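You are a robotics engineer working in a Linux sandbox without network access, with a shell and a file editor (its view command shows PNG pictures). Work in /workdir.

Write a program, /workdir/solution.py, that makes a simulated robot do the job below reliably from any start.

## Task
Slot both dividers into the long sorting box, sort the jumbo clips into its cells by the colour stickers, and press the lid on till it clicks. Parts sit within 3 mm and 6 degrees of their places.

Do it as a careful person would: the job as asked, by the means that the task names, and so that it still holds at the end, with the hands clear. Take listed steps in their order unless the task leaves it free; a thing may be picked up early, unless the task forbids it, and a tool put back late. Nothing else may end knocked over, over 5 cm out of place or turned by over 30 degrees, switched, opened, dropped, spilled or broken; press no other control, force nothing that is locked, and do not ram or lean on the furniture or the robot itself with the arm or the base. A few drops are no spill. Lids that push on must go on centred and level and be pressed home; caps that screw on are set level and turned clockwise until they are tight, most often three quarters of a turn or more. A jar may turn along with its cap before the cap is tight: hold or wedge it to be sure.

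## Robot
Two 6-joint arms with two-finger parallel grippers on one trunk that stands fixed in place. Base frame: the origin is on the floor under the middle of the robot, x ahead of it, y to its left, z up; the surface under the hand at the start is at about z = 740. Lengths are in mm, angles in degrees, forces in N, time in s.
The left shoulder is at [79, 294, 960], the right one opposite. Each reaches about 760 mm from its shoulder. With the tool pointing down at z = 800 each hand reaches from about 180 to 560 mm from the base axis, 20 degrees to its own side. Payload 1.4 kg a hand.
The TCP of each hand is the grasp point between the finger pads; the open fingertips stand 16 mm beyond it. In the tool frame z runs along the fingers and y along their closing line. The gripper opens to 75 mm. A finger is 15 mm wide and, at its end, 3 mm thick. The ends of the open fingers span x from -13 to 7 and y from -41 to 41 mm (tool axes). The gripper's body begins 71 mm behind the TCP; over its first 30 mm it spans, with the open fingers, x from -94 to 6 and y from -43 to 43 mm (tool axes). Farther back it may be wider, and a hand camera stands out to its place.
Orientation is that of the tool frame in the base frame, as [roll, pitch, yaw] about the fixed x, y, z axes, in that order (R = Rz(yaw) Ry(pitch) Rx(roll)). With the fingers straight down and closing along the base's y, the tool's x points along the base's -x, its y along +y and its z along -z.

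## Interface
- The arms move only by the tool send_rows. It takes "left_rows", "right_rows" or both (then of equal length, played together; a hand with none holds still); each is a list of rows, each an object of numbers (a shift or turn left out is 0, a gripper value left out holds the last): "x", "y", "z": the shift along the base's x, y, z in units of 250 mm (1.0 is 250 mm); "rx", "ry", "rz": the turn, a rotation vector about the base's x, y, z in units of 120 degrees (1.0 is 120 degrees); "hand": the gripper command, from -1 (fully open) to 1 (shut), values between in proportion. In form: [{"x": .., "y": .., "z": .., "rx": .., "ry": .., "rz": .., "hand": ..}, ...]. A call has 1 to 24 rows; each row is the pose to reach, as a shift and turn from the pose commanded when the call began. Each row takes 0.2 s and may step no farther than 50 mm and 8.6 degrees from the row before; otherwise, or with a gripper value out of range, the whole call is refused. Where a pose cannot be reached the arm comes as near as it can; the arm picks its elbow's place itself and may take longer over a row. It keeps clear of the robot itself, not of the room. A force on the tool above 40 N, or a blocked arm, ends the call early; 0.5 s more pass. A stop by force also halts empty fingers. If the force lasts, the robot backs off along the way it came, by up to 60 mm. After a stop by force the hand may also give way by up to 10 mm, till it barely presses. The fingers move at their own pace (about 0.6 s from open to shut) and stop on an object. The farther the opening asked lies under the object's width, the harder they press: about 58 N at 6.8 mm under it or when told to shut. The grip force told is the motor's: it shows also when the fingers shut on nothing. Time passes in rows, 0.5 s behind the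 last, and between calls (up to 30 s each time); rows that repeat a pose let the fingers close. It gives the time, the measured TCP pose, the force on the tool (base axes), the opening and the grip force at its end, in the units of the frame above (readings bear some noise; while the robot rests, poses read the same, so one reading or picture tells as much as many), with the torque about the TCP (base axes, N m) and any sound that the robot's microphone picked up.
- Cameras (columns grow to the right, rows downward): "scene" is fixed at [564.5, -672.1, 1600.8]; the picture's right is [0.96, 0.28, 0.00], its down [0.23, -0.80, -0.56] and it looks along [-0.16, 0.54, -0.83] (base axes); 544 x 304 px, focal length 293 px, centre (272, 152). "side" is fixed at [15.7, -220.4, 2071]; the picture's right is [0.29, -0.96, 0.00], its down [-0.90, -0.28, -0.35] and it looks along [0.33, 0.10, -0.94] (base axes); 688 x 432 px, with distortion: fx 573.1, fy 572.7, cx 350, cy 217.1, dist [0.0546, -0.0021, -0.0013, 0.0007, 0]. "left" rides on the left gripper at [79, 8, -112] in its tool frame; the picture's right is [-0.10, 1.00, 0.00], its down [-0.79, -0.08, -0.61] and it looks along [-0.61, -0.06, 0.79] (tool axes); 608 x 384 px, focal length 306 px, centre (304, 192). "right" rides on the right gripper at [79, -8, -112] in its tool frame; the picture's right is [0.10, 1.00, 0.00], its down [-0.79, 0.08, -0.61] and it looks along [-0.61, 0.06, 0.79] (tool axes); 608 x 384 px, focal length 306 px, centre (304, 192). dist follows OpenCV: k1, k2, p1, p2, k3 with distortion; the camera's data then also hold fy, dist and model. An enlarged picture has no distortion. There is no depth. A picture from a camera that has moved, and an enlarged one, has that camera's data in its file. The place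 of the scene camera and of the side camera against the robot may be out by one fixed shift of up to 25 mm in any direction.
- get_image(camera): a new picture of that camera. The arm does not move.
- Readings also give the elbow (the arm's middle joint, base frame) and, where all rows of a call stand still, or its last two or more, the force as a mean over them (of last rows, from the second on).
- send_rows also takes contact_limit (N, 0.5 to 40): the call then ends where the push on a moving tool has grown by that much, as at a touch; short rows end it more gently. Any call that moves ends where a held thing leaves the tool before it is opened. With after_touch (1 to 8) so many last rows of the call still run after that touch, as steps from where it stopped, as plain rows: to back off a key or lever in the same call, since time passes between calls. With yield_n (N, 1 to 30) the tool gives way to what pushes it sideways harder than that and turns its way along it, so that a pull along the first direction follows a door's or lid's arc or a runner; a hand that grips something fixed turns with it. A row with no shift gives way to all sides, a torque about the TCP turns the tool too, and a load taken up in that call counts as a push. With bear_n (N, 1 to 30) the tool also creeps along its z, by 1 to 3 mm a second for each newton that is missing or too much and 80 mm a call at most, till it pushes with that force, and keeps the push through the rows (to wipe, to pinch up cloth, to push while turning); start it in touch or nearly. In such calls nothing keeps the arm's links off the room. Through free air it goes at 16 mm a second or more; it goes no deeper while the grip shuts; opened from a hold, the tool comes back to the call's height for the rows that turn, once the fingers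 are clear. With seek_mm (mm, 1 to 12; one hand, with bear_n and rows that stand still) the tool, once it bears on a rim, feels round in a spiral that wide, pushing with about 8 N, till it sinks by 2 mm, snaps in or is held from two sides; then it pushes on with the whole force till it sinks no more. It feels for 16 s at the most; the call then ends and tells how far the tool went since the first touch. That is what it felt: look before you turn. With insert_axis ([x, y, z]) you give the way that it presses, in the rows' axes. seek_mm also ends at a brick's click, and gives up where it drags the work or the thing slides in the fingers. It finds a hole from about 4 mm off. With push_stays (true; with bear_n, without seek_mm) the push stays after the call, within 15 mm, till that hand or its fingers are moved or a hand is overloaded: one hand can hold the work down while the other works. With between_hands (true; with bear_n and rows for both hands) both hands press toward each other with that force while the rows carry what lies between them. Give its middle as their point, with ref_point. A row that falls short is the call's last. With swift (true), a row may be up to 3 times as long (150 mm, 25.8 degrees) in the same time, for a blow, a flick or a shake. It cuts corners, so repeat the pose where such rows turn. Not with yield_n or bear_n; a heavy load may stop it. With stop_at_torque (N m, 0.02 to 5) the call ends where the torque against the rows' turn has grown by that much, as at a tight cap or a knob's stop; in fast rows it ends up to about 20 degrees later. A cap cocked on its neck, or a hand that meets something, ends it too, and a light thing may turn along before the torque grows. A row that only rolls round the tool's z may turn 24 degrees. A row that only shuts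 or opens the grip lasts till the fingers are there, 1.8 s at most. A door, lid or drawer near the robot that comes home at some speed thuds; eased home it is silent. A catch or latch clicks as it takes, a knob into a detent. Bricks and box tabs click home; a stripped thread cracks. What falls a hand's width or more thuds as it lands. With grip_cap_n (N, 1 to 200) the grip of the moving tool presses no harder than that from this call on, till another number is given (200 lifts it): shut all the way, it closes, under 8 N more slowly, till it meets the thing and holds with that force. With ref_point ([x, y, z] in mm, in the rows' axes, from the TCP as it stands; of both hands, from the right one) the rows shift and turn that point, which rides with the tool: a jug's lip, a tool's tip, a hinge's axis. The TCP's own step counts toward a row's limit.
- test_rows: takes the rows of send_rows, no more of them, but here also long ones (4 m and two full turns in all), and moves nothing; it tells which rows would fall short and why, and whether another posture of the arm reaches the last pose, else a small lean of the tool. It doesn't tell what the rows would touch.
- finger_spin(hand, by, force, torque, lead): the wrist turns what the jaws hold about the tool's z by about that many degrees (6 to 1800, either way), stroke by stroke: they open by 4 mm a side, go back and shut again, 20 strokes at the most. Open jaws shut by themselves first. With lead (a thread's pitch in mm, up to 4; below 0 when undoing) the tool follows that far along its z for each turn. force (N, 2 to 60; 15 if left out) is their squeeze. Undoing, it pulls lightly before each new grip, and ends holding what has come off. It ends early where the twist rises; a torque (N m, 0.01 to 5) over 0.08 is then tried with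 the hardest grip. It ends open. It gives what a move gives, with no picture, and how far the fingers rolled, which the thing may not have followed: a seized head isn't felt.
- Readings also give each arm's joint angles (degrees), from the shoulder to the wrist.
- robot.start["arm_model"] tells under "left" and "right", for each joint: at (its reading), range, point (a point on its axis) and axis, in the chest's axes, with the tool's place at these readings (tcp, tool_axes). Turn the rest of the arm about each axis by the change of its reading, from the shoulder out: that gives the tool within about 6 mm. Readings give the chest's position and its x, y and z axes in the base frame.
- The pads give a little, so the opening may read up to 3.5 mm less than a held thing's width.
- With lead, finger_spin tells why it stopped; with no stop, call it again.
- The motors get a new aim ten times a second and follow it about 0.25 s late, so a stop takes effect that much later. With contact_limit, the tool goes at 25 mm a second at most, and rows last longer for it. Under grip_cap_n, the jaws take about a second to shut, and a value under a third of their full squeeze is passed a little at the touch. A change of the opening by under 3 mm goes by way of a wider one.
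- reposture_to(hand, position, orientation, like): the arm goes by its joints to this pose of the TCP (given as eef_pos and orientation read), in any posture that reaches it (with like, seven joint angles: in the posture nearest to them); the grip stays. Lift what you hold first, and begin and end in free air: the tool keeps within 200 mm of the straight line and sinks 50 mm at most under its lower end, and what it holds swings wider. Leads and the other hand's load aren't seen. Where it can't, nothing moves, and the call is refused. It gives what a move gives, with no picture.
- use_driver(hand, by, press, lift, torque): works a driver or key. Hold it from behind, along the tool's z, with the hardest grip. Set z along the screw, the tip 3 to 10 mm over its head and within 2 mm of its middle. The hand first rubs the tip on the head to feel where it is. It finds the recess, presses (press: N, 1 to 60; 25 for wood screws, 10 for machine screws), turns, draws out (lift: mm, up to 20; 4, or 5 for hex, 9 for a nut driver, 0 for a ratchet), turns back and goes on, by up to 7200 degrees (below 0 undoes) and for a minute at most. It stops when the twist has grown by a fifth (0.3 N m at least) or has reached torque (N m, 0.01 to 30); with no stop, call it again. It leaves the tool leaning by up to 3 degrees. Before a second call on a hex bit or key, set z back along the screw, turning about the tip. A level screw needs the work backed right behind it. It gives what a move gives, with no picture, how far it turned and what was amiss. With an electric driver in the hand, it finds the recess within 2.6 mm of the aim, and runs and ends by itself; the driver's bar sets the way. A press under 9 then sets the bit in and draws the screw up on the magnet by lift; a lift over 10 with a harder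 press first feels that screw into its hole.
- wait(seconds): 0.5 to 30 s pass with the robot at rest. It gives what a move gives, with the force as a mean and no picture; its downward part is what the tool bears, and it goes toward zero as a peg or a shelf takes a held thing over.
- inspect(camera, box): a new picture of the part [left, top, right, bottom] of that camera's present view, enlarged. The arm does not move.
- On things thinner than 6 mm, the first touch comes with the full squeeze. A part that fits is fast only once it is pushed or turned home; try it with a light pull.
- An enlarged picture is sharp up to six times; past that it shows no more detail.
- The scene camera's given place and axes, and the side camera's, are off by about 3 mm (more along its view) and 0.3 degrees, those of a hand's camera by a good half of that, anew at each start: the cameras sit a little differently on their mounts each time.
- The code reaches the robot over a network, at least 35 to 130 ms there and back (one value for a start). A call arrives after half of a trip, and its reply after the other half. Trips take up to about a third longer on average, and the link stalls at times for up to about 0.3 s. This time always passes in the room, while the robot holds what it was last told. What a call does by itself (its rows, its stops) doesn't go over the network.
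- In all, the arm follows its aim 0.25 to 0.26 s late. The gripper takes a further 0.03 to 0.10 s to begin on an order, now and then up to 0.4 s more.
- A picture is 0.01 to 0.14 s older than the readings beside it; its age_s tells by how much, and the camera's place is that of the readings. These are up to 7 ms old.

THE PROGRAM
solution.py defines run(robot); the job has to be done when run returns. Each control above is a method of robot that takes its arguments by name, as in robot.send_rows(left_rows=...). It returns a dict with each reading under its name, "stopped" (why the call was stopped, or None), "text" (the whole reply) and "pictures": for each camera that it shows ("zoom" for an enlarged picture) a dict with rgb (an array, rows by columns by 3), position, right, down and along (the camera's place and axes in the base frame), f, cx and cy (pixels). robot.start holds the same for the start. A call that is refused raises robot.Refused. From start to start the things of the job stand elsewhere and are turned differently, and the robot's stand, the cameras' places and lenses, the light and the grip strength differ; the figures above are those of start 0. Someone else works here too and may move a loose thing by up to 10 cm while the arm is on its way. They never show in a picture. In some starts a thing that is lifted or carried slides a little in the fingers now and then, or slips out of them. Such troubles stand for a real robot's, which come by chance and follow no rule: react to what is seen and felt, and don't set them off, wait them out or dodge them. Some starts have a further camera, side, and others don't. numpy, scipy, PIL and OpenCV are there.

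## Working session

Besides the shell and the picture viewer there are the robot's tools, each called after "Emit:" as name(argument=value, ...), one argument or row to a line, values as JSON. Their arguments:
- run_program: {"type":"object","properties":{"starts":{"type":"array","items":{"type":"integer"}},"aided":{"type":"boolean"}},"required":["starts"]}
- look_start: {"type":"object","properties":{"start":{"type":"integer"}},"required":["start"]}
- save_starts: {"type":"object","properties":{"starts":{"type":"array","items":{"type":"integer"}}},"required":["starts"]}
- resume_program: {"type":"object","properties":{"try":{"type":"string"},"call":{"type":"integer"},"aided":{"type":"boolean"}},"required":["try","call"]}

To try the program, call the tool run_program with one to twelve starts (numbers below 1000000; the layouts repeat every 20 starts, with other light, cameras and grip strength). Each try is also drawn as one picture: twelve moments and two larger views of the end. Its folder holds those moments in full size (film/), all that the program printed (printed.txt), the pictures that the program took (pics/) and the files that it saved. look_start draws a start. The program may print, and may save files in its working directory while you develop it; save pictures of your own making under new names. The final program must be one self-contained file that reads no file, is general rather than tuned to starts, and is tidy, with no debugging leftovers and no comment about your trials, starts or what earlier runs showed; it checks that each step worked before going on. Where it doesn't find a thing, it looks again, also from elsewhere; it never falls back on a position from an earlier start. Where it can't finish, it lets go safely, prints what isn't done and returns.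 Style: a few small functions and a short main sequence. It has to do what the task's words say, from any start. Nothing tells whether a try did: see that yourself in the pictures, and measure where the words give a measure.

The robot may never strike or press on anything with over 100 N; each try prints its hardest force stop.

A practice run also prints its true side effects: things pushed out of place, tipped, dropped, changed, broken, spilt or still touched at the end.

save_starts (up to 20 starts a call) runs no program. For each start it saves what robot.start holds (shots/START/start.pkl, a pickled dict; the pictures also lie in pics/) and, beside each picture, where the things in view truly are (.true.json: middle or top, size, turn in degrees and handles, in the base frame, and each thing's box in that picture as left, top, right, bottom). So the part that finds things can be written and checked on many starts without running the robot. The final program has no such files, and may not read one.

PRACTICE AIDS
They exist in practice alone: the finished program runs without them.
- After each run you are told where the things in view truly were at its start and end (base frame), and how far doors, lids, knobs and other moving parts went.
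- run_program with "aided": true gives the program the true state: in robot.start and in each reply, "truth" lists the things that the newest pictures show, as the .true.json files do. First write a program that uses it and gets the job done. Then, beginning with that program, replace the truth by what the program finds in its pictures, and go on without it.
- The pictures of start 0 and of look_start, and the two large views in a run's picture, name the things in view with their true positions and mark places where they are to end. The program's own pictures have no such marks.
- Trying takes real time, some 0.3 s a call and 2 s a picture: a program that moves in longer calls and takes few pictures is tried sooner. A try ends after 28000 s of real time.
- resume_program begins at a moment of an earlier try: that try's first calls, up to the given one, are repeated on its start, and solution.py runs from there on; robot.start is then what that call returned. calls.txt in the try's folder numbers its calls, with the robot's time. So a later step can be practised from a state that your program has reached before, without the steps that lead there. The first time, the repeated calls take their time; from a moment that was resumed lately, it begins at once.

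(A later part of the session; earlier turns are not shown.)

```bash
cd /workdir && cat src/a_core.py src/b_arm.py
```

```text
import cv2
import numpy as np
from numpy.linalg import inv, norm
from scipy.ndimage import gaussian_filter1d
from scipy.spatial.transform import Rotation

# ---------------------------------------------------------------- poses (4 x 4, mm and degrees)


def pose(x=0, y=0, z=0, rx=0, ry=0, rz=0):
    """The pose with this shift and rotation vector."""
    m = np.eye(4)
    m[:3, :3] = cv2.Rodrigues(np.radians([rx, ry, rz]))[0]
    m[:3, 3] = x, y, z
    return m


def twist(m):
    """Shift and rotation vector of a pose."""
    return np.r_[m[:3, 3], Rotation.from_matrix(m[:3, :3]).as_rotvec(degrees=True)]


def carry(m, points):
    return points @ m[:3, :3].T + m[:3, 3]


def heading(m):
    return np.degrees(np.arctan2(m[1, 0], m[0, 0]))


def level(m, z):
    """The pose laid flat at height z."""
    return pose(m[0, 3], m[1, 3], z, rz=heading(m))


def apart(a, b):
    """Distance between two poses as seen from above."""
    return norm(a[:2, 3] - b[:2, 3])


# ---------------------------------------------------------------- outlines
# An outline is an array of edge samples: a point, the edge's direction, and the way to its brighter side.


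def line(a, b, bright, step=2.0):
    a, b = np.array(a, float), np.array(b, float)
    n = max(2, round(norm(b - a) / step))
    return np.array([[a + (b - a) * (i + .5) / n, (b - a) / norm(b - a), bright] for i in range(n)])


def arc(x, y, radius, outward, start=0, end=360, n=40):
    angles = np.radians(start + (end - start) * (np.arange(n) + .5) / n)
    return np.array([[[x + radius * c, y + radius * s, 0], [-s, c, 0], [outward * c, outward * s, 0]]
                     for c, s in zip(np.cos(angles), np.sin(angles))])


def rectangle(length, width, outward, step=2.0):
    x, y = length / 2, width / 2
    return np.vstack([edge for s in (-1, 1) for edge in (
        line([-x, s * y, 0], [x, s * y, 0], [0, s * outward, 0], step * max(1, length / width / 2)),
        line([s * x, -y, 0], [s * x, y, 0], [s * outward, 0, 0], step))])


def brightest(rgb):
    return rgb.max(-1)


def whiteness(rgb):
    return rgb.min(-1)


# ---------------------------------------------------------------- finding outlines in a picture


class View:
    """A picture with its camera's pose; what the gripper hides is NaN."""

    def __init__(self, picture, camera, hulls=()):
        self.rgb = picture['rgb'].astype(np.float32)
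        self.f, self.centre = picture['f'], np.array([picture['cx'], picture['cy']]) - .5
        self.camera = camera
        hidden = np.zeros(self.rgb.shape[:2], np.uint8)
        for hull in hulls:
            cv2.fillConvexPoly(hidden, cv2.convexHull(self.project(hull).round().astype(np.int32)), 1)
        self.rgb[hidden > 0] = np.nan

    def project(self, points):
        p = carry(inv(self.camera), points)
        return p[..., :2] / np.maximum(p[..., 2:], 1) * self.f + self.centre

    def sample(self, pixels):
        return cv2.remap(self.rgb, pixels.astype(np.float32), None, cv2.INTER_LINEAR, borderValue=(np.nan,) * 3)

    def flatten(self, plane, half, mm):
        """The square of that plane round its origin, seen straight on, at mm to the pixel."""
        x, y = np.meshgrid(*[np.arange(-half, half + 1) * mm] * 2)
        return self.sample(self.project(carry(plane, np.dstack([x, y, 0 * x]))))


def edge_maps(grey, pool, faint):
    """For 16 directions, how clear an edge near each pixel gets brighter that way (0 to 1)."""
    grey = cv2.GaussianBlur(grey, (5, 5), .8)
    gx, gy = cv2.Sobel(grey, -1, 1, 0, scale=1 / 8), cv2.Sobel(grey, -1, 0, 1, scale=1 / 8)
    size = np.hypot(gx, gy) + 1e-6
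    clear = size ** 2 / (size ** 2 + faint ** 2)
    maps = []
    for a in np.arange(16) * np.pi / 8:
        one = np.nan_to_num(clear * np.clip((gx * np.cos(a) + gy * np.sin(a)) / size * 9 - 7.8, 0, 1), nan=.3)
        one = cv2.dilate(one.astype(np.float32), np.ones((pool + 1,) * 2, np.uint8))
        maps.append(cv2.GaussianBlur(one, (0, 0), pool / 3)[::pool, ::pool])
    return maps


def search(view, outline, tone, plane, radius, turns, mm=2.0, count=1, faint=2.0):
    """The best matches (score, pose) of a flat outline within radius of the plane's origin."""
    span, rim = int(radius / mm), int(norm(outline[:, 0, :2], axis=1).max() / mm) + 2
    maps = edge_maps(tone(view.flatten(plane, 2 * (span + rim), mm / 2)), 2, faint)
    n = 2 * span + 1
    best, turned = np.zeros((n, n), np.float32), np.zeros((n, n))
    for turn in turns:
        samples = outline @ pose(rz=turn)[:3, :3].T
        ways = np.round(np.arctan2(samples[:, 2, 1], samples[:, 2, 0]) * 8 / np.pi).astype(int) % 16
        places = np.round(samples[:, 0, :2] / mm).astype(int) + rim
        score = sum(maps[way][y:y + n, x:x + n] for way, (x, y) in zip(ways, places)) / len(outline)
        turned[score > best] = turn
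        best = np.maximum(best, score)
    found = []
    for _ in range(count):
        y, x = np.unravel_index(best.argmax(), best.shape)
        found.append((float(best[y, x]), plane @ pose((x - span) * mm, (y - span) * mm, rz=turned[y, x])))
        cv2.circle(best, (int(x), int(y)), int(8 / mm), 0, -1)
    return found


def find_edges(view, outline, tone, at, reach, faint):
    """For each sample: the pixel of the best edge within reach, its normal in mm per pixel, if seen, if found."""
    points = carry(at, outline[:, 0])
    pixels = view.project(points)
    along, bright = (view.project(carry(at, outline[:, 0] + .1 * outline[:, k])) - pixels for k in (1, 2))
    along /= norm(along, axis=1)[:, None] + 1e-9
    normal = along[:, ::-1] * [1, -1]
    normal *= np.sign((normal * bright).sum(1))[:, None]
    scale = view.f / np.maximum(carry(inv(view.camera), points)[:, 2], 20)
    steps = np.arange(-(n := int(2 * reach * np.median(scale)) + 7), n + 1) / 2
    rays = pixels[:, None] + steps[:, None] * normal[:, None]
    profile = tone(np.mean([view.sample(rays + k * along[:, None]) for k in (-1.5, -.5, .5, 1.5)], 0))
    slope = 2 * gaussian_filter1d(profile, 1.5, order=1, truncate=2.7)
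    seen = np.isfinite(slope[:, n])
    slope = np.nan_to_num(slope, nan=np.inf)
    peaks = (slope > np.roll(slope, 1, 1)) & (slope >= np.roll(slope, -1, 1)) & np.isfinite(slope) & (slope > faint)
    merit = np.sqrt(np.where(peaks, slope, 0)) * (1 - .6 * (2 * steps / n) ** 2)
    i, k = np.arange(len(points)), merit[:, 3:-3].argmax(1) + 3
    found = seen & peaks[i, k]
    before, peak, after = (np.where(found, slope[i, k + d], 1 - abs(d)) for d in (-1, 0, 1))
    offset = steps[k] + (after - before) / (2 * peak - before - after) / 4
    return pixels + offset[:, None] * normal, normal / scale[:, None], seen, found


def fit(view, outline, tone, guess, slack, reaches=(3, 1.5, .6), faint=1.0):
    """Fits a pose to the picture's edges; slack is how far each of its six values may be off the guess.

    Gives the pose and, for each sample, 1 if it lies on an edge, 0 if not and NaN if it is hidden."""
    change, prior = np.zeros(6), np.diag(1 / np.square(slack, dtype=float))
    for reach in reaches:
        pixels, normal, seen, found = find_edges(view, outline, tone, guess @ pose(*change), reach, faint)
        pixel = np.median(norm(normal, axis=1))

        def misses(c):
            return ((view.project(carry(guess @ pose(*c), outline[:, 0])) - pixels) * normal).sum(1)

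        for soft in np.geomspace(reach / 2, max(.3 * pixel, reach / 8), 7):
            miss = misses(change)
            jacobian = np.stack([misses(change + d) - miss for d in np.eye(6) / 100], 1) * 100
            weighted = jacobian.T * found / (1 + (miss / soft) ** 2) ** 2 / (1.5 * soft) ** 2
            change -= np.linalg.solve(weighted @ jacobian + prior, weighted @ miss + prior @ change)
    return guess @ pose(*change), np.where(seen, found & (abs(misses(change)) < max(.3, .7 * pixel)), np.nan)


def support(hits, least=10):
    """The share of the visible samples that lie on an edge."""
    return np.nansum(hits) / max(least, np.isfinite(hits).sum())


# ---------------------------------------------------------------- one arm with its camera

TABLE = 740.0
TIP = 16.0                                          # from the TCP to the fingertips
DOWN = pose(ry=180)                                 # fingers down, camera toward the robot
FRICTION = np.array([.3, .85, .4, .4, .3, .45])     # degrees by which each joint trails its command
JOINTS = [0, 1, 3, 4, 5, 6]                         # the entries of the joint readings that move


def finger_outline(opening):
    edges = [((7, 2.9, 13), (7, 7.45, -12), (0, 1, 0), 2), ((7, 10.65, -20), (7, 19.85, -42), (0, 1, 0), 3),
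             ((6.5, .6, 15.5), (6.5, 2.4, 15.5), (1, 0, 1), .25), ((4, .15, 16), (-5, .15, 16), (0, 0, 1), 1),
             ((-8.85, .1, 12), (-46.1, 1.4, -30), (-1, 0, 0), 4)]
    finger = np.vstack([line(*edge) for edge in edges])
    finger[:, 0, 1] += opening / 2
    return np.vstack([finger, finger * [1, -1, 1]])


def gripper_hulls(opening):
    """Convex pieces, in the tool frame, that cover the fingers and the body with a little to spare."""
    cuts = [np.array([[x, opening / 2 + y, z] for x in (7.6, back) for y in (-.6, outer)])
            for z, back, outer in ((16.4, -7, 3.3), (-15, -35, 9), (-52, -68, 26), (-95, -95, 28))]
    finger = [np.vstack(cuts[i:i + 2]) for i in range(3)]
    body = np.array([[x, y, z] for x in (8, -95) for y in (-58, 58) for z in (-62, -95)])
    return finger + [piece * [1, -1, 1] for piece in finger] + [body]


class Trouble(Exception):
    """A step did not work."""


class Arm:
    """Moves one hand to true poses. Its joint offsets and camera mount are learnt from its own pictures."""

    def __init__(self, robot, side):
        self.robot, self.side = robot, side
        model, chest = robot.start['arm_model'][side], np.array(robot.start['chest position'])
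        self.zero, self.limits, points, axes = (np.array(model[k])[JOINTS] for k in ('at', 'range', 'point', 'axis'))
        self.points, self.axes = points + chest, axes / norm(axes, axis=1)[:, None]
        turn = Rotation.from_matrix(np.transpose(model['tool_axes'])).as_rotvec(degrees=True)
        self.home = pose(*(model['tcp'] + chest), *turn)
        self.offsets, self.sightings, self.heard = np.zeros(6), [], ''
        self.read(robot.start)
        self.aim = self.joints
        self.lens = lens = robot.start['pictures'][side]
        turn = Rotation.from_matrix(np.transpose([lens[k] for k in ('right', 'down', 'along')]))
        self.mount = inv(self.tool) @ pose(*lens['position'], *turn.as_rotvec(degrees=True))

    def chain(self, joints):
        """The displacement of each link from where it was at the start."""
        links = [np.eye(4)]
        for axis, point, angle in zip(self.axes, self.points, joints - self.zero):
            step = pose(0, 0, 0, *axis * angle)
            step[:3, 3] = point - step[:3, :3] @ point
            links.append(links[-1] @ step)
        return np.array(links[1:])

    def forward(self, joints):
        return self.chain(joints)[-1] @ self.home

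    def solve(self, target, joints=(10, 40, 80, 55, 90, 0)):
        """The joint angles that give this pose, or None."""
        for _ in range(25):
            links = self.chain(joints)
            tool = links[-1] @ self.home
            miss = np.r_[target[:3, 3] - tool[:3, 3], twist(target @ inv(tool))[3:]]
            if abs(miss).max() < .002:
                return np.r_[joints[:5], (joints[5] + 180) % 360 - 180]
            axes, points = (np.einsum('kij,kj->ki', links[:, :3, :3], v) for v in (self.axes, self.points))
            rates = np.c_[np.radians(np.cross(axes, tool[:3, 3] - points - links[:, :3, 3])), axes]
            step = np.linalg.solve(rates @ rates.T + 1e-4 * np.eye(6), rates @ miss)
            joints = joints + step * min(1, 25 / abs(step).max())
        return None

    def room(self, target):
        """Degrees left to the nearest joint limit at this pose; the elbow counts as ending short of straight."""
        joints = self.solve(target)
        if joints is None:
            return -99
        joints = joints - self.offsets
        return min(*(joints - self.limits[:, 0]), *(self.limits[:, 1] - joints), (joints[2] - 15) / 3)

    @property
    def tool(self):
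        return self.forward(self.joints + self.offsets)

    def read(self, reply):
        turn = Rotation.from_euler('xyz', reply[self.side + '_orientation'], degrees=True).as_rotvec(degrees=True)
        rough = np.array(reply[self.side + '_joint angles'])[JOINTS]
        fine = self.solve(pose(*reply[self.side + '_eef_pos'], *turn), rough)
        self.joints = rough if fine is None else fine
        self.opening = reply[self.side + '_opening']
        self.heard += reply['text']

    def send(self, poses, opening=None, **options):
        """Commands these poses, one to a row."""
        hand = {} if opening is None else {'hand': float(np.clip(1 - opening / 37.5, -1, 1))}
        for i in range(0, len(poses), 20):
            begin, part = self.forward(self.aim), poses[i:i + 20]
            rows = [np.r_[(m[:3, 3] - begin[:3, 3]) / 250, twist(m @ inv(begin))[3:] / 120].tolist() for m in part]
            rows = [dict(zip(('x', 'y', 'z', 'rx', 'ry', 'rz'), row), **hand) for row in rows]
            reply = self.robot.send_rows(**{self.side + '_rows': rows}, **options)
            self.read(reply)
            aim = self.solve(part[-1], self.joints)
            self.aim = self.joints if aim is None or reply['stopped'] else aim
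            if reply['stopped']:
                raise Trouble(f'the {self.side} arm was stopped: {reply["stopped"]}')

    def look(self, points=None, masked=True):
        """A new view from this hand, enlarged as far as these points stay in it."""
        camera = self.tool @ self.mount
        if points is None:
            picture = self.robot.get_image(camera=self.side)['pictures'][self.side]
        else:
            size = np.array(self.lens['rgb'].shape[1::-1])
            pixels = View(self.lens, camera).project(points).clip(0, size)
            half = size * max(1 / 6, *np.ptp(pixels, axis=0) / size) / 2
            middle = ((pixels.min(0) + pixels.max(0)) / 2).clip(half, size - half)
            box = np.r_[middle - half, middle + half].round().astype(int).tolist()
            picture = self.robot.inspect(camera=self.side, box=box)['pictures']['zoom']
        return View(picture, camera, [carry(self.tool, hull) for hull in gripper_hulls(self.opening) if masked])

    def find_fingers(self):
        """Corrects the camera's mount by where the open fingers show; tells if they were clear enough."""
        outline = finger_outline(self.opening)
        view = self.look(carry(self.tool, np.array([[7, -52, 28], [7, 52, 28], [7, 0, -30]])), masked=False)
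        fingers, hits = fit(view, outline, brightest, self.tool, (4, 4, 4, .1, .1, .1), (6, 3, 1.5, .6))
        if support(hits) > .75:
            self.mount = inv(fingers) @ view.camera
        return support(hits) > .75
```

```bash
cd /workdir && cat tools/harness.py tools/mont.py; echo -----; cat tmp/exp.py; nproc; free -g
```

```text
# ======== dev harness ========
import pickle as _pk, traceback as _tb, sys as _sys
np.set_printoptions(precision=2, suppress=True, linewidth=200)
_LOG, _FITS, _OUT = [], [], []
def dbg(*a): _OUT.append('[%d] ' % (len(_LOG) - 1) + ' '.join(('%.2f' % x) if isinstance(x, (float, np.floating)) else str(x) for x in a))
def _slim(r): return {**r, 'pictures': {k: {a: b for a, b in p.items() if a != 'rgb'} for k, p in r['pictures'].items()}}
class _Rec:
    def __init__(s, robot):
        s.r = robot; s.start = robot.start; s.Refused = robot.Refused; _LOG.append(('start', {}, _slim(robot.start))); s.last = robot.start
    def __getattr__(s, n):
        f = getattr(s.r, n)
        def g(**k):
            r = f(**k); _LOG.append((n, k, _slim(r))); s.last = r
            for p in r['pictures'].values(): p['call'] = len(_LOG) - 1
            if r['stopped']: dbg('STOPPED', r['stopped'])
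            for l in r['text'].split('\n'):
                if 'sound' in l or 'heard' in l or 'click' in l: dbg('SOUND', l)
            return r
        return g
_init = View.__init__
def _vinit(s, picture, *a): _init(s, picture, *a); s.call = picture.get('call', 0)
View.__init__ = _vinit
_fit = fit
def fit(view, outline, *a, **k):
    m, hits = _fit(view, outline, *a, **k)
    _FITS.append((view.call, _sys._getframe(1).f_code.co_name, view.project(carry(m, outline[:, 0])).astype(np.float32), hits.astype(np.float16), m, view.camera))
    return m, hits
_run = run
def run(robot):
    try: _run(_Rec(robot))
    except Exception: dbg(_tb.format_exc()); raise
    finally:
        _pk.dump((_LOG, _FITS), open('log.pkl', 'wb')); open('dbg.txt', 'w').write('\n'.join(_OUT) + '\n')
import sys,cv2,numpy as np,os
def mont(ims,out,cols=3,size=(608,384),labels=None):
    L=[]
    for i,im in enumerate(ims):
        im=cv2.resize(im,size,interpolation=cv2.INTER_AREA if im.shape[1]>size[0] else cv2.INTER_CUBIC).copy()
        if labels: cv2.putText(im,str(labels[i]),(5,16),0,.5,(0,255,255),1)
        L.append(im)
    while len(L)%cols: L.append(np.zeros_like(L[0]))
    cv2.imwrite(out,np.vstack([np.hstack(L[i:i+cols]) for i in range(0,len(L),cols)]))
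if __name__=='__main__':
    fs=sys.argv[3:]
    mont([cv2.imread(f) for f in fs],sys.argv[1],int(sys.argv[2]),labels=[os.path.basename(f) for f in fs])
-----
RING=np.vstack([arc(x*59.85,y*12.45,10.5,1) for x,y in [(-1,-1),(0,-1),(0,1),(1,-1),(1,1)]])
def things(r): return {t['name']:t for t in (r['truth']['things'] if isinstance(r['truth'],dict) else r['truth'])}
def run(robot):
    A=Arm(robot,'right'); t=things(robot.start)['long sorting box']; B=pose(*t['centre'][:2],741.3,rz=t['yaw'])
    yaw=(t['yaw']+60)%180-60
    G=pose(*t['centre'][:2],800,rz=yaw)@DOWN
    def ramp(a,b,n): return [A.forward(a+(b-a)*(i+1)/n) for i in range(n)]
    A.send(ramp(A.aim,A.solve(G),18))
    dbg(A.find_fingers())
    v=A.look(carry(B,RING[:,0]*1.3)); O=fit(v,RING,brightest,search(v,RING[::3],brightest,B,40,range(-10,11,2))[0][1],[5,5,10,5,5,5],(4,2,1,.5))[0]
    rng=np.random.default_rng(0); O0=O
    for S in ['direct','kick','back','backfast']:
        E=[];W=[]
        for i in range(16):
            d=rng.normal(0,1,3)*[1,1,1]-.1*(A.tool[:3,3]-G[:3,3]); goal=pose(*d)@A.tool; q=A.solve(goal,A.joints); dq=q-A.joints; s=np.sign(dq)*(abs(dq)>.02)
            aim=q+FRICTION*s
            if S=='direct': rows=ramp(A.aim,aim,2)
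            if S=='kick': rows=[A.forward(A.joints+s*np.maximum(abs(dq)+FRICTION,FRICTION*1.6)),A.forward(aim)]
            if S=='back': b=q-s*(FRICTION+.7); rows=ramp(b,b,2)+ramp(b,aim,4)
            if S=='backfast': b=q-s*(FRICTION+.7); rows=ramp(b,b,2)+ramp(b,aim,1)+ramp(aim,aim,1)
            A.send(rows); e=A.tool[:3,3]-goal[:3,3]; E.append(e); W.append(np.where(s,(A.joints-q)*s,np.nan))
            if S in('direct','back'):
                v=A.look(carry(O,RING[:,0]*1.1)); O,h=fit(v,RING,brightest,O,[5,5,10,5,5,5],(4,2,1,.5)); true=O0@inv(O)@A.tool
                dbg(S,d,e,s,'true-read',true[:3,3]-A.tool[:3,3],twist(true@inv(A.tool))[3:],support(h),(inv(A.tool)@np.r_[robot.last['pictures']['zoom']['position'],1])[:3])
        dbg('SUM',S,np.mean(E,0),np.std(E,0),np.nanmean(W,0),np.nanstd(W,0))
2
               total        used        free      shared  buff/cache   available
Mem:               3           0           3           0           0           3
Swap:              0           0           0
```

```bash
cd /workdir && python tools/mont.py tmp/a.png 2 start0/pics/000_scene.png start0/pics/000_side.png start0/pics/000_left.png start0/pics/000_right.png; cat tools/layouts.py; python tools/layouts.py; ls runs/007_start10 runs/007_start10/pics runs/006_start4/pics runs/005_start4/pics | head -150
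```

```text
import pickle,json,numpy as np,cv2
ims={k:[] for k in ['scene','left','right','side']}
for i in range(20):
    s=pickle.load(open(f'shots/{i}/start.pkl','rb'))
    T=json.load(open(f'shots/{i}/pics/000_scene.true.json'))['things']
    print(i,'L',s['left_eef_pos'],s['left_orientation'],'R',s['right_eef_pos'],s['right_orientation'],'chest',s['chest position'],list(s['pictures']))
    for k,p in s['pictures'].items(): print('     ',k,p['position'],p['along'],p['f'],p['rgb'].shape,p.get('dist'))
    for t in T:
        if t['name']!='jumbo clip': print('   ',t['name'],t['centre'],t['size'],t['yaw'])
    print('   clips',sum(t['name']=='jumbo clip' for t in T))
    for k in ims:
        if k in s['pictures']:
            im=cv2.resize(s['pictures'][k]['rgb'][:,:,::-1],(608,384)); cv2.putText(im,str(i),(5,25),0,1,(0,255,255),2)
        else: im=np.zeros((384,608,3),np.uint8)
        ims[k].append(im)
for k,v in ims.items():
    for j in range(2):
        w=v[j*10:j*10+10]+[np.zeros((384,608,3),np.uint8)]*2
        cv2.imwrite(f'tmp/m_{k}{j}.png',np.vstack([np.hstack(w[r*3:r*3+3]) for r in range(4)]))
0 L [346.5, 189.8, 957.0] [-180.0, 0.1, 179.9] R [315.8, -106.2, 957.4] [179.8, 0.1, -179.6] chest [0.1, 0.0, 959.8] ['scene', 'right', 'left', 'side']
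      scene [ 564.5 -672.1 1600.8] [-0.1558  0.5392 -0.8277] 293.3 (304, 544, 3) None
      right [ 238.2 -114.7 1069. ] [ 0.6093  0.0673 -0.7901] 306.0 (384, 608, 3) None
      left [ 267.2  197.7 1070.3] [ 0.61   -0.0611 -0.79  ] 306.0 (384, 608, 3) None
      side [  15.7 -220.4 2071. ] [ 0.3348  0.1031 -0.9366] 573.1 (432, 688, 3) [ 0.0546 -0.0021 -0.0013  0.0007  0.    ]
    long sorting box [424.0, -113.0, 750.0] [180.0, 51.0, 21.0] 176.0
    box divider [467.0, -250.0, 755.0] [2.0, 47.0, 18.0] -67.0
    box divider [487.0, -296.0, 755.0] [2.0, 47.0, 18.0] -67.0
    long box lid [480.0, -456.0, 744.0] [184.0, 55.0, 9.0] -126.0
    ribbed sorting mat [496.0, 112.0, 745.0] [180.0, 230.0, 10.0] -107.0
    slotted block [477.0, -273.0, 747.0] [90.0, 40.0, 14.0] -67.0
   clips 10
1 L [285.7, 428.5, 955.5] [179.5, -0.7, -179.7] R [324.2, -224.5, 977.9] [179.4, 0.2, -179.9] chest [-0.1, 0.1, 959.8] ['scene', 'right', 'left', 'side']
      scene [ -452.1 -1360.   1754.6] [ 0.4812  0.6893 -0.5416] 417.6 (304, 544, 3) None
      right [ 245.3 -232.7 1089.5] [ 0.6115  0.0695 -0.7882] 306.0 (384, 608, 3) None
      left [ 208.2  434.7 1069.5] [ 0.5996 -0.0493 -0.7988] 306.0 (384, 608, 3) None
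      side [ 221.1 -942.3 1389.4] [ 0.1937  0.733  -0.6521] 455.1 (432, 688, 3) [ 0.0546 -0.0021 -0.0013  0.0007  0.    ]
    long sorting box [510.0, -255.0, 750.0] [180.0, 51.0, 21.0] 34.0
    box divider [379.0, -335.0, 755.0] [2.0, 47.0, 18.0] -94.0
    box divider [375.0, -385.0, 755.0] [2.0, 47.0, 18.0] -94.0
    long box lid [469.0, -531.0, 744.0] [184.0, 55.0, 9.0] -121.0
    slotted block [377.0, -360.0, 747.0] [90.0, 40.0, 14.0] -94.0
    ribbed sorting mat [488.0, 5.0, 745.0] [180.0, 230.0, 10.0] -83.0
   clips 10
2 L [299.6, 151.6, 987.4] [179.7, 0.6, 179.8] R [353.8, -177.2, 957.4] [179.4, 0.3, -180.0] chest [0.0, -0.1, 959.9] ['scene', 'right', 'left', 'side']
      scene [-127.8  209.8 1577.8] [ 0.3975 -0.306  -0.8651] 385.9 (304, 544, 3) None
      right [ 273.4 -186.6 1068.7] [ 0.6132  0.0683 -0.787 ] 306.0 (384, 608, 3) None
      left [ 219.4  159.  1099.6] [ 0.6177 -0.0574 -0.7844] 306.0 (384, 608, 3) None
      side [ 152.2 -866.7 1462.1] [ 0.1     0.7013 -0.7058] 414.6 (432, 688, 3) [ 0.0546 -0.0021 -0.0013  0.0007  0.    ]
    long sorting box [273.0, -147.0, 750.0] [180.0, 51.0, 21.0] 52.0
    box divider [315.0, -279.0, 755.0] [2.0, 47.0, 18.0] -85.0
    box divider [319.0, -329.0, 755.0] [2.0, 47.0, 18.0] -85.0
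    long box lid [273.0, -483.0, 744.0] [184.0, 55.0, 9.0] 86.0
    slotted block [317.0, -304.0, 747.0] [90.0, 40.0, 14.0] -85.0
    sorting chart [573.0, -120.0, 873.0] [420.0, 193.0, 265.0] -89.0
   clips 10
3 L [282.5, 274.4, 1006.6] [-179.5, 0.1, -180.0] R [272.1, -13.8, 989.5] [179.8, 0.1, -179.6] chest [-0.1, -0.2, 960.0] ['scene', 'right', 'left', 'side']
      scene [ 795.  -358.3 1474.1] [-0.6289  0.3078 -0.7139] 381.8 (304, 544, 3) None
      right [ 191.9  -23.6 1101.2] [ 0.611   0.0686 -0.7887] 306.0 (384, 608, 3) None
      left [ 203.2  283.4 1119.9] [ 0.6115 -0.0649 -0.7887] 306.0 (384, 608, 3) None
      side [  28.  -847.7 1258.1] [ 0.2497  0.8328 -0.494 ] 507.5 (432, 688, 3) [ 0.0546 -0.0021 -0.0013  0.0007  0.    ]
    long sorting box [284.0, -70.0, 750.0] [180.0, 51.0, 21.0] 33.0
    box divider [254.0, -196.0, 755.0] [2.0, 47.0, 18.0] -89.0
    box divider [255.0, -246.0, 755.0] [2.0, 47.0, 18.0] -89.0
    long box lid [373.0, -367.0, 744.0] [184.0, 55.0, 9.0] -108.0
    ribbed sorting mat [293.0, 156.0, 745.0] [180.0, 230.0, 10.0] -90.0
    slotted block [254.0, -220.0, 747.0] [90.0, 40.0, 14.0] -89.0
    sorting chart [566.0, -90.0, 873.0] [420.0, 193.0, 265.0] -88.0
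   clips 9
4 L [331.4, 216.1, 955.9] [179.5, -0.1, -180.0] R [256.2, -90.2, 1014.9] [179.5, -0.3, -179.7] chest [0.1, 0.0, 960.0] ['scene', 'right', 'left', 'side']
      scene [ 155.9 -768.3 1371.7] [ 0.329  0.746 -0.579] 399.1 (304, 544, 3) None
      right [ 177.3 -100.3 1127.1] [ 0.6048  0.0706 -0.7932] 306.0 (384, 608, 3) None
      left [ 252.3  223.  1069.1] [ 0.608  -0.0522 -0.7923] 306.0 (384, 608, 3) None
      side [ 869.7 -270.1 1610.3] [-0.4691  0.2264 -0.8536] 391.3 (432, 688, 3) [ 0.0546 -0.0021 -0.0013  0.0007  0.    ]
    long sorting box [443.0, -108.0, 750.0] [180.0, 51.0, 21.0] 155.0
    box divider [448.0, -212.0, 755.0] [2.0, 47.0, 18.0] -93.0
    box divider [445.0, -262.0, 755.0] [2.0, 47.0, 18.0] -93.0
    long box lid [605.0, -381.0, 744.0] [184.0, 55.0, 9.0] 0.0
    ribbed sorting mat [462.0, 128.0, 745.0] [180.0, 230.0, 10.0] -88.0
    slotted block [447.0, -237.0, 747.0] [90.0, 40.0, 14.0] -93.0
   clips 10
5 L [307.1, 134.6, 957.7] [179.9, 0.6, 179.7] R [305.2, -136.0, 957.5] [179.3, 0.2, -180.0] chest [0.0, -0.0, 960.1] ['scene', 'right', 'left', 'side']
      scene [ 980.  -248.7 1450.2] [-0.7191  0.1061 -0.6867] 405.1 (304, 544, 3) None
      right [ 225.2 -143.8 1069.1] [ 0.6122  0.0698 -0.7876] 306.0 (384, 608, 3) None
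      left [ 227.2  142.7 1070. ] [ 0.6182 -0.0614 -0.7837] 306.0 (384, 608, 3) None
      side [ -67.  -958.3 1677.7] [ 0.3243  0.66   -0.6777] 573.1 (432, 688, 3) [ 0.0546 -0.0021 -0.0013  0.0007  0.    ]
    long sorting box [424.0, -188.0, 750.0] [180.0, 51.0, 21.0] 3.0
    box divider [384.0, -321.0, 755.0] [2.0, 47.0, 18.0] -65.0
    box divider [404.0, -366.0, 755.0] [2.0, 47.0, 18.0] -65.0
    long box lid [519.0, -404.0, 744.0] [184.0, 55.0, 9.0] -98.0
    ribbed sorting mat [447.0, 47.0, 745.0] [180.0, 230.0, 10.0] -81.0
    slotted block [394.0, -343.0, 747.0] [90.0, 40.0, 14.0] -65.0
   clips 10
6 L [321.4, 84.1, 958.5] [-179.4, -0.1, 179.7] R [303.5, -139.1, 957.3] [179.6, 0.0, 179.9] chest [0.0, 0.1, 960.2] ['scene', 'right', 'left', 'side']
      scene [  119.2 -1043.1  1628.5] [ 0.2662  0.7285 -0.6312] 417.6 (304, 544, 3) None
      right [ 225.8 -147.7 1069.3] [ 0.6079  0.0645 -0.7914] 306.0 (384, 608, 3) None
      left [ 242.5   93.2 1071.4] [ 0.6067 -0.0711 -0.7918] 306.0 (384, 608, 3) None
      side [ 983.6 -141.3 1494.5] [-0.6545 -0.0174 -0.7559] 556.2 (432, 688, 3) [ 0.0546 -0.0021 -0.0013  0.0007  0.    ]
    long sorting box [516.0, -179.0, 750.0] [180.0, 51.0, 21.0] -137.0
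    box divider [437.0, -327.0, 755.0] [2.0, 47.0, 18.0] -113.0
    box divider [418.0, -373.0, 755.0] [2.0, 47.0, 18.0] -113.0
    long box lid [577.0, -385.0, 744.0] [184.0, 55.0, 9.0] -83.0
    ribbed sorting mat [503.0, 49.0, 745.0] [180.0, 230.0, 10.0] -95.0
    slotted block [428.0, -350.0, 747.0] [90.0, 40.0, 14.0] -113.0
   clips 10
7 L [272.3, 34.7, 958.4] [-179.9, 0.7, 179.8] R [301.2, -254.8, 994.8] [179.6, 0.2, 180.0] chest [0.1, -0.2, 960.0] ['scene', 'right', 'left', 'side']
      scene [ -59.  -776.1 1409.9] [ 0.388   0.6734 -0.6293] 385.2 (304, 544, 3) None
      right [ 220.7 -262.4 1106.3] [ 0.6101  0.0663 -0.7895] 306.0 (384, 608, 3) None
      left [ 192.1   42.8 1070.8] [ 0.617  -0.0623 -0.7846] 306.0 (384, 608, 3) None
      side [ 836.1 -575.5 1408.9] [-0.5964  0.4483 -0.6659] 568.6 (432, 688, 3) [ 0.0546 -0.0021 -0.0013  0.0007  0.    ]
    long sorting box [367.0, -241.0, 750.0] [180.0, 51.0, 21.0] 25.0
    box divider [284.0, -387.0, 755.0] [2.0, 47.0, 18.0] -66.0
    box divider [304.0, -433.0, 755.0] [2.0, 47.0, 18.0] -66.0
    long box lid [380.0, -427.0, 744.0] [184.0, 55.0, 9.0] 90.0
    ribbed sorting mat [388.0, -12.0, 745.0] [180.0, 230.0, 10.0] -91.0
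    slotted block [294.0, -410.0, 747.0] [90.0, 40.0, 14.0] -66.0
   clips 10
8 L [271.2, 44.7, 982.3] [179.8, 0.6, 179.9] R [351.0, -291.5, 956.9] [179.6, 0.2, -179.9] chest [-0.0, 0.0, 960.0] ['scene', 'right', 'left', 'side']
      scene [ -178.4 -1115.8  1543.6] [ 0.3945  0.7335 -0.5534] 417.6 (304, 544, 3) None
      right [ 271.9 -299.3 1068.5] [ 0.6114  0.0671 -0.7884] 306.0 (384, 608, 3) None
      left [ 191.4   52.1 1094.7] [ 0.6166 -0.0571 -0.7853] 306.0 (384, 608, 3) None
      side [-177.3  277.8 1355.1] [ 0.6228 -0.5346 -0.5712] 573.1 (432, 688, 3) [ 0.0546 -0.0021 -0.0013  0.0007  0.    ]
    long sorting box [337.0, -246.0, 750.0] [180.0, 51.0, 21.0] -16.0
    box divider [308.0, -413.0, 755.0] [2.0, 47.0, 18.0] -108.0
    box divider [293.0, -461.0, 755.0] [2.0, 47.0, 18.0] -108.0
    long box lid [407.0, -437.0, 744.0] [184.0, 55.0, 9.0] -100.0
    slotted block [301.0, -437.0, 747.0] [90.0, 40.0, 14.0] -108.0
    ribbed sorting mat [361.0, -30.0, 745.0] [180.0, 230.0, 10.0] -84.0
   clips 10
9 L [322.6, 272.5, 985.6] [179.6, 0.4, 180.0] R [271.5, -7.1, 957.7] [179.4, -0.2, -179.7] chest [-0.0, -0.2, 959.8] ['scene', 'right', 'left', 'side']
      scene [ 867.9  -61.9 1500. ] [-0.6822  0.028  -0.7306] 410.9 (304, 544, 3) None
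      right [ 192.   -16.4 1070. ] [ 0.6037  0.0713 -0.794 ] 306.0 (384, 608, 3) None
      left [ 242.9  279.8 1098.2] [ 0.6137 -0.0542 -0.7877] 306.0 (384, 608, 3) None
      side [ -90.4 -355.8 2018.8] [ 0.3494  0.2597 -0.9003] 573.1 (432, 688, 3) [ 0.0546 -0.0021 -0.0013  0.0007  0.    ]
    long sorting box [403.0, -57.0, 750.0] [180.0, 51.0, 21.0] 85.0
    box divider [299.0, -201.0, 755.0] [2.0, 47.0, 18.0] -85.0
    box divider [304.0, -251.0, 755.0] [2.0, 47.0, 18.0] -85.0
    long box lid [405.0, -313.0, 744.0] [184.0, 55.0, 9.0] -74.0
    ribbed sorting mat [347.0, 198.0, 745.0] [180.0, 230.0, 10.0] -95.0
    slotted block [301.0, -225.0, 747.0] [90.0, 40.0, 14.0] -85.0
   clips 10
10 L [339.5, 205.3, 957.5] [179.8, 0.7, 179.9] R [320.4, -97.2, 957.5] [-179.9, 0.6, -179.7] chest [0.1, 0.1, 959.8] ['scene', 'right', 'left', 'side']
      scene [ 845.9 -521.9 1536.2] [-0.4157  0.4363 -0.798 ] 298.2 (304, 544, 3) None
      right [ 241.7 -104.3 1068.4] [ 0.6174  0.0621 -0.7842] 306.0 (384, 608, 3) None
      left [ 259.2  212.5 1069.6] [ 0.6194 -0.0576 -0.7829] 306.0 (384, 608, 3) None
      side [ -88.7 -851.7 1047.5] [ 0.5423  0.8114 -0.218 ] 573.1 (432, 688, 3) [ 0.0546 -0.0021 -0.0013  0.0007  0.    ]
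    long sorting box [374.0, -93.0, 750.0] [180.0, 51.0, 21.0] -17.0
    box divider [400.0, -194.0, 755.0] [2.0, 47.0, 18.0] -78.0
    box divider [410.0, -243.0, 755.0] [2.0, 47.0, 18.0] -78.0
    long box lid [586.0, -441.0, 744.0] [184.0, 55.0, 9.0] -7.0
    slotted block [405.0, -218.0, 747.0] [90.0, 40.0, 14.0] -78.0
    ribbed sorting mat [414.0, 97.0, 745.0] [180.0, 230.0, 10.0] -91.0
   clips 10
11 L [331.2, 209.7, 956.2] [-179.8, -0.9, 179.9] R [316.3, -104.1, 985.1] [179.3, -0.1, -179.7] chest [0.1, -0.2, 959.9] ['scene', 'right', 'left', 'side']
      scene [ 821.9  121.4 1565. ] [-0.4819 -0.2511 -0.8395] 366.0 (304, 544, 3) None
      right [ 238.7 -113.4 1097. ] [ 0.6076  0.0719 -0.791 ] 306.0 (384, 608, 3) None
      left [ 254.   217.9 1070.6] [ 0.5956 -0.0631 -0.8008] 306.0 (384, 608, 3) None
      side [ 203.9 -707.5 1474.2] [ 0.2606  0.6147 -0.7445] 520.1 (432, 688, 3) [ 0.0546 -0.0021 -0.0013  0.0007  0.    ]
    long sorting box [449.0, -132.0, 750.0] [180.0, 51.0, 21.0] 109.0
    box divider [360.0, -302.0, 755.0] [2.0, 47.0, 18.0] -84.0
    box divider [365.0, -351.0, 755.0] [2.0, 47.0, 18.0] -84.0
    long box lid [457.0, -361.0, 744.0] [184.0, 55.0, 9.0] 83.0
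    ribbed sorting mat [464.0, 110.0, 745.0] [180.0, 230.0, 10.0] -90.0
    slotted block [362.0, -326.0, 747.0] [90.0, 40.0, 14.0] -84.0
   clips 10
12 L [356.5, 170.9, 957.4] [-179.8, 0.3, 179.9] R [259.1, -80.6, 1018.0] [-179.9, -0.6, -179.7] chest [0.0, -0.1, 959.9] ['scene', 'right', 'left', 'side']
      scene [  58.8 -778.  1324.8] [ 0.3066  0.7612 -0.5714] 352.7 (304, 544, 3) None
      right [ 182.4  -89.5 1130.3] [ 0.6002  0.0623 -0.7973] 306.0 (384, 608, 3) None
      left [ 276.7  179.1 1070.2] [ 0.6125 -0.0636 -0.7879] 306.0 (384, 608, 3) None
      side [ -343.6 -1786.9  1943.2] [ 0.3119  0.7997 -0.5131] 573.1 (432, 688, 3) [ 0.0546 -0.0021 -0.0013  0.0007  0.    ]
    long sorting box [414.0, -110.0, 750.0] [180.0, 51.0, 21.0] -27.0
    box divider [317.0, -224.0, 755.0] [2.0, 47.0, 18.0] -60.0
    box divider [342.0, -268.0, 755.0] [2.0, 47.0, 18.0] -60.0
    long box lid [406.0, -394.0, 744.0] [184.0, 55.0, 9.0] 10.0
    ribbed sorting mat [400.0, 124.0, 745.0] [180.0, 230.0, 10.0] -102.0
    slotted block [330.0, -246.0, 747.0] [90.0, 40.0, 14.0] -60.0
   clips 10
13 L [312.2, 107.3, 959.3] [179.9, -0.7, 179.6] R [278.8, -183.0, 1015.8] [179.6, 0.0, -179.9] chest [0.1, 0.1, 960.1] ['scene', 'right', 'left', 'side']
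      scene [  66.1 -925.9 1369.8] [ 0.3227  0.7333 -0.5984] 343.6 (304, 544, 3) None
      right [ 201.4 -192.  1127.4] [ 0.6077  0.0665 -0.7914] 306.0 (384, 608, 3) None
      left [ 234.5  115.  1073.2] [ 0.5986 -0.0621 -0.7987] 306.0 (384, 608, 3) None
      side [ -157.9 -1521.5  1766.7] [ 0.2786  0.7838 -0.555 ] 573.1 (432, 688, 3) [ 0.0546 -0.0021 -0.0013  0.0007  0.    ]
    long sorting box [425.0, -176.0, 750.0] [180.0, 51.0, 21.0] 160.0
    box divider [468.0, -360.0, 755.0] [2.0, 47.0, 18.0] -127.0
    box divider [438.0, -400.0, 755.0] [2.0, 47.0, 18.0] -127.0
    long box lid [420.0, -545.0, 744.0] [184.0, 55.0, 9.0] 16.0
    ribbed sorting mat [408.0, 28.0, 745.0] [180.0, 230.0, 10.0] -81.0
    slotted block [453.0, -380.0, 747.0] [90.0, 40.0, 14.0] -127.0
   clips 10
14 L [253.1, 471.4, 1019.1] [179.1, -0.1, -179.5] R [303.5, -136.6, 981.6] [179.5, -0.2, -179.9] chest [-0.1, -0.1, 960.0] ['scene', 'right', 'left', 'side']
      scene [1104.7  131.7 1485.7] [-0.7692 -0.126  -0.6265] 417.6 (304, 544, 3) None
      right [ 225.6 -144.3 1093.7] [ 0.6072  0.0694 -0.7915] 306.0 (384, 608, 3) None
      left [ 174.6  476.4 1132.5] [ 0.6087 -0.0406 -0.7924] 306.0 (384, 608, 3) None
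      side [ -70.8  237.1 2162.9] [ 0.2957 -0.2047 -0.9331] 573.1 (432, 688, 3) [ 0.0546 -0.0021 -0.0013  0.0007  0.    ]
    long sorting box [457.0, -159.0, 750.0] [180.0, 51.0, 21.0] -86.0
    box divider [375.0, -241.0, 755.0] [2.0, 47.0, 18.0] -80.0
    box divider [384.0, -290.0, 755.0] [2.0, 47.0, 18.0] -80.0
    long box lid [514.0, -436.0, 744.0] [184.0, 55.0, 9.0] 105.0
    slotted block [379.0, -265.0, 747.0] [90.0, 40.0, 14.0] -80.0
    ribbed sorting mat [417.0, 111.0, 745.0] [180.0, 230.0, 10.0] -69.0
   clips 10
15 L [272.6, 450.2, 977.5] [179.8, -0.2, -179.8] R [285.6, -171.9, 1025.4] [179.4, 0.0, -179.9] chest [-0.1, -0.0, 960.1] ['scene', 'right', 'left', 'side']
      scene [-104.3 -957.5 1725.2] [ 0.385   0.6311 -0.6734] 417.6 (304, 544, 3) None
      right [ 207.7 -180.7 1137.3] [ 0.6094  0.0668 -0.79  ] 306.0 (384, 608, 3) None
      left [ 194.   457.1 1091. ] [ 0.6073 -0.0572 -0.7924] 306.0 (384, 608, 3) None
      side [  35.2  426.3 1665.8] [ 0.3797 -0.3969 -0.8356] 441.4 (432, 688, 3) [ 0.0546 -0.0021 -0.0013  0.0007  0.    ]
    long sorting box [518.0, -157.0, 750.0] [180.0, 51.0, 21.0] 2.0
    box divider [419.0, -344.0, 755.0] [2.0, 47.0, 18.0] -84.0
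    box divider [424.0, -394.0, 755.0] [2.0, 47.0, 18.0] -84.0
    long box lid [543.0, -464.0, 744.0] [184.0, 55.0, 9.0] -68.0
    slotted block [421.0, -369.0, 747.0] [90.0, 40.0, 14.0] -84.0
    ribbed sorting mat [500.0, 34.0, 745.0] [180.0, 230.0, 10.0] -86.0
   clips 10
16 L [345.4, 190.6, 957.6] [-179.4, 0.1, 179.9] R [270.0, -452.6, 989.7] [-179.4, 0.2, 179.9] chest [-0.0, 0.0, 959.9] ['scene', 'right', 'left', 'side']
      scene [ 690.2 -621.5 1537.5] [-0.3018  0.5394 -0.7861] 316.3 (304, 544, 3) None
      right [ 189.7 -459.8 1101.2] [ 0.6115  0.0512 -0.7896] 306.0 (384, 608, 3) None
      left [ 266.   199.8 1070.5] [ 0.609  -0.0681 -0.7903] 306.0 (384, 608, 3) None
      side [  71.5 -124.2 2079.3] [ 0.2459  0.0142 -0.9692] 573.1 (432, 688, 3) [ 0.0546 -0.0021 -0.0013  0.0007  0.    ]
    long sorting box [468.0, -142.0, 750.0] [180.0, 51.0, 21.0] -104.0
    box divider [491.0, -308.0, 755.0] [2.0, 47.0, 18.0] -83.0
    box divider [497.0, -358.0, 755.0] [2.0, 47.0, 18.0] -83.0
    long box lid [468.0, -456.0, 744.0] [184.0, 55.0, 9.0] -2.0
    ribbed sorting mat [458.0, 101.0, 745.0] [180.0, 230.0, 10.0] -75.0
    slotted block [494.0, -333.0, 747.0] [90.0, 40.0, 14.0] -83.0
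   clips 10
17 L [302.5, 139.8, 1001.3] [-179.5, -0.2, 179.9] R [314.0, -115.7, 957.3] [-179.6, 0.4, -179.6] chest [0.1, -0.1, 960.0] ['scene', 'right', 'left', 'side']
      scene [ 766.2  135.1 1497.3] [-0.5513 -0.3046 -0.7767] 375.2 (304, 544, 3) None
      right [ 235.5 -122.9 1068.5] [ 0.6154  0.0576 -0.7861] 306.0 (384, 608, 3) None
      left [ 223.8  148.7 1114.5] [ 0.6082 -0.0688 -0.7908] 306.0 (384, 608, 3) None
      side [  59.8 -217.2 1739.2] [ 0.2527  0.1985 -0.947 ] 573.1 (432, 688, 3) [ 0.0546 -0.0021 -0.0013  0.0007  0.    ]
    long sorting box [339.0, -100.0, 750.0] [180.0, 51.0, 21.0] -33.0
    box divider [230.0, -244.0, 755.0] [2.0, 47.0, 18.0] -124.0
    box divider [202.0, -286.0, 755.0] [2.0, 47.0, 18.0] -124.0
    long box lid [363.0, -403.0, 744.0] [184.0, 55.0, 9.0] -88.0
    ribbed sorting mat [334.0, 91.0, 745.0] [180.0, 230.0, 10.0] -92.0
    slotted block [216.0, -265.0, 747.0] [90.0, 40.0, 14.0] -124.0
   clips 10
18 L [260.7, 468.3, 955.4] [179.2, -0.1, -179.6] R [319.5, -99.4, 957.3] [-179.8, 0.4, -179.8] chest [-0.1, -0.0, 959.8] ['scene', 'right', 'left', 'side']
      scene [ -60.9 -686.5 1431.6] [ 0.4554  0.6297 -0.6294] 417.6 (304, 544, 3) None
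      right [ 240.5 -105.8 1068.6] [ 0.6141  0.0576 -0.7871] 306.0 (384, 608, 3) None
      left [ 181.9  473.8 1069.1] [ 0.6075 -0.046  -0.7929] 306.0 (384, 608, 3) None
      side [  607.1 -1076.5  1620.3] [-0.1479  0.746  -0.6493] 573.1 (432, 688, 3) [ 0.0546 -0.0021 -0.0013  0.0007  0.    ]
    long sorting box [507.0, -144.0, 750.0] [180.0, 51.0, 21.0] -70.0
    box divider [425.0, -289.0, 755.0] [2.0, 47.0, 18.0] -98.0
    box divider [418.0, -338.0, 755.0] [2.0, 47.0, 18.0] -98.0
    long box lid [518.0, -396.0, 744.0] [184.0, 55.0, 9.0] -83.0
    ribbed sorting mat [444.0, 85.0, 745.0] [180.0, 230.0, 10.0] -94.0
    slotted block [422.0, -313.0, 747.0] [90.0, 40.0, 14.0] -98.0
   clips 10
19 L [293.1, 159.3, 1015.6] [-179.4, 0.0, 179.9] R [268.2, -43.2, 958.2] [179.3, -0.2, -179.8] chest [0.0, 0.1, 960.0] ['scene', 'right', 'left', 'side']
      scene [ 736.4  236.8 1496.5] [-0.5278 -0.3437 -0.7768] 348.5 (304, 544, 3) None
      right [ 188.2  -53.  1070.1] [ 0.607   0.0714 -0.7915] 306.0 (384, 608, 3) None
      left [ 213.9  168.4 1128.8] [ 0.6093 -0.0687 -0.79  ] 306.0 (384, 608, 3) None
      side [  23.7  685.1 1050.1] [ 0.3142 -0.9157 -0.2504] 573.1 (432, 688, 3) [ 0.0546 -0.0021 -0.0013  0.0007  0.    ]
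    long sorting box [328.0, -114.0, 750.0] [180.0, 51.0, 21.0] 171.0
    box divider [265.0, -274.0, 755.0] [2.0, 47.0, 18.0] -66.0
    box divider [285.0, -320.0, 755.0] [2.0, 47.0, 18.0] -66.0
    long box lid [393.0, -299.0, 744.0] [184.0, 55.0, 9.0] 89.0
    ribbed sorting mat [351.0, 135.0, 745.0] [180.0, 230.0, 10.0] -84.0
    slotted block [275.0, -296.0, 747.0] [90.0, 40.0, 14.0] -66.0
   clips 10
runs/005_start4/pics:
000_left.json
000_left.png
000_right.json
000_right.png
000_scene.json
000_scene.png
000_side.json
000_side.png
002_zoom.json
002_zoom.png
003_zoom.json
003_zoom.png
004_zoom.json
004_zoom.png
007_zoom.json
007_zoom.png
008_zoom.json
008_zoom.png
009_zoom.json
009_zoom.png
011_zoom.json
011_zoom.png
012_zoom.json
012_zoom.png
013_zoom.json
013_zoom.png
015_zoom.json
015_zoom.png
016_zoom.json
016_zoom.png
019_zoom.json
019_zoom.png
020_zoom.json
020_zoom.png
021_zoom.json
021_zoom.png
022_zoom.json
022_zoom.png
024_zoom.json
024_zoom.png
026_left.json
026_left.png
027_zoom.json
027_zoom.png
030_left.json
030_left.png
031_zoom.json
031_zoom.png
032_zoom.json
032_zoom.png

runs/006_start4/pics:
000_left.json
000_left.png
000_right.json
000_right.png
000_scene.json
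000_scene.png
000_side.json
000_side.png

runs/007_start10:
calls.txt
film
film.png
log.pkl
pics
printed.txt
solution.py

runs/007_start10/pics:
000_left.json
000_left.png
000_right.json
000_right.png
000_scene.json
000_scene.png
000_side.json
000_side.png
003_zoom.json
003_zoom.png
006_zoom.json
006_zoom.png
008_zoom.json
008_zoom.png
011_zoom.json
011_zoom.png
013_zoom.json
013_zoom.png
015_zoom.json
015_zoom.png
018_zoom.json
018_zoom.png
020_zoom.json
020_zoom.png
022_zoom.json
022_zoom.png
025_zoom.json
025_zoom.png
028_zoom.json
028_zoom.png
031_zoom.json
031_zoom.png
033_zoom.json
033_zoom.png
035_zoom.json
035_zoom.png
```

View /workdir/tmp/a.png

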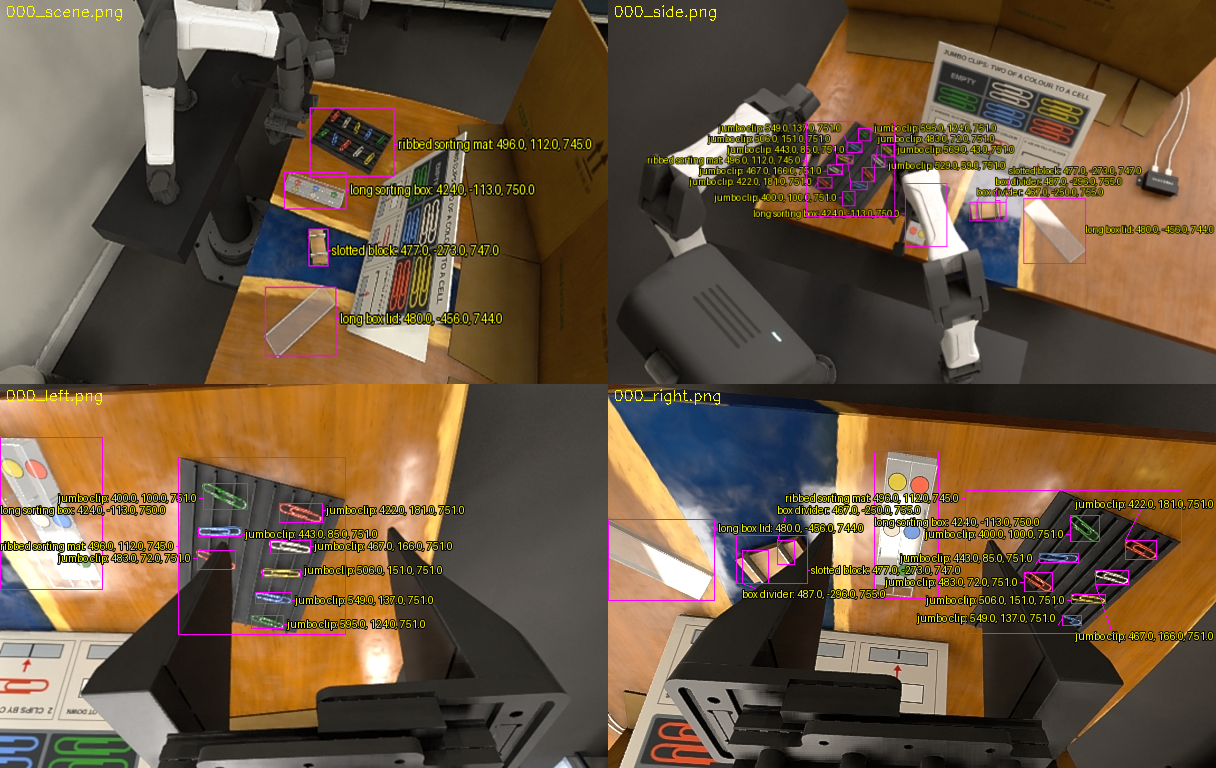

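```bash
cd /workdir && python tools/mont.py tmp/a.png 3 runs/005_start4/pics/0{02,03,07,11,12,15,19,20,24,27,31,32}_zoom.png; python tools/mont.py tmp/b.png 3 runs/007_start10/pics/0{03,06,08,11,13,15,18,20,22,25,28,31}_zoom.png
```

```text
(no output)
```

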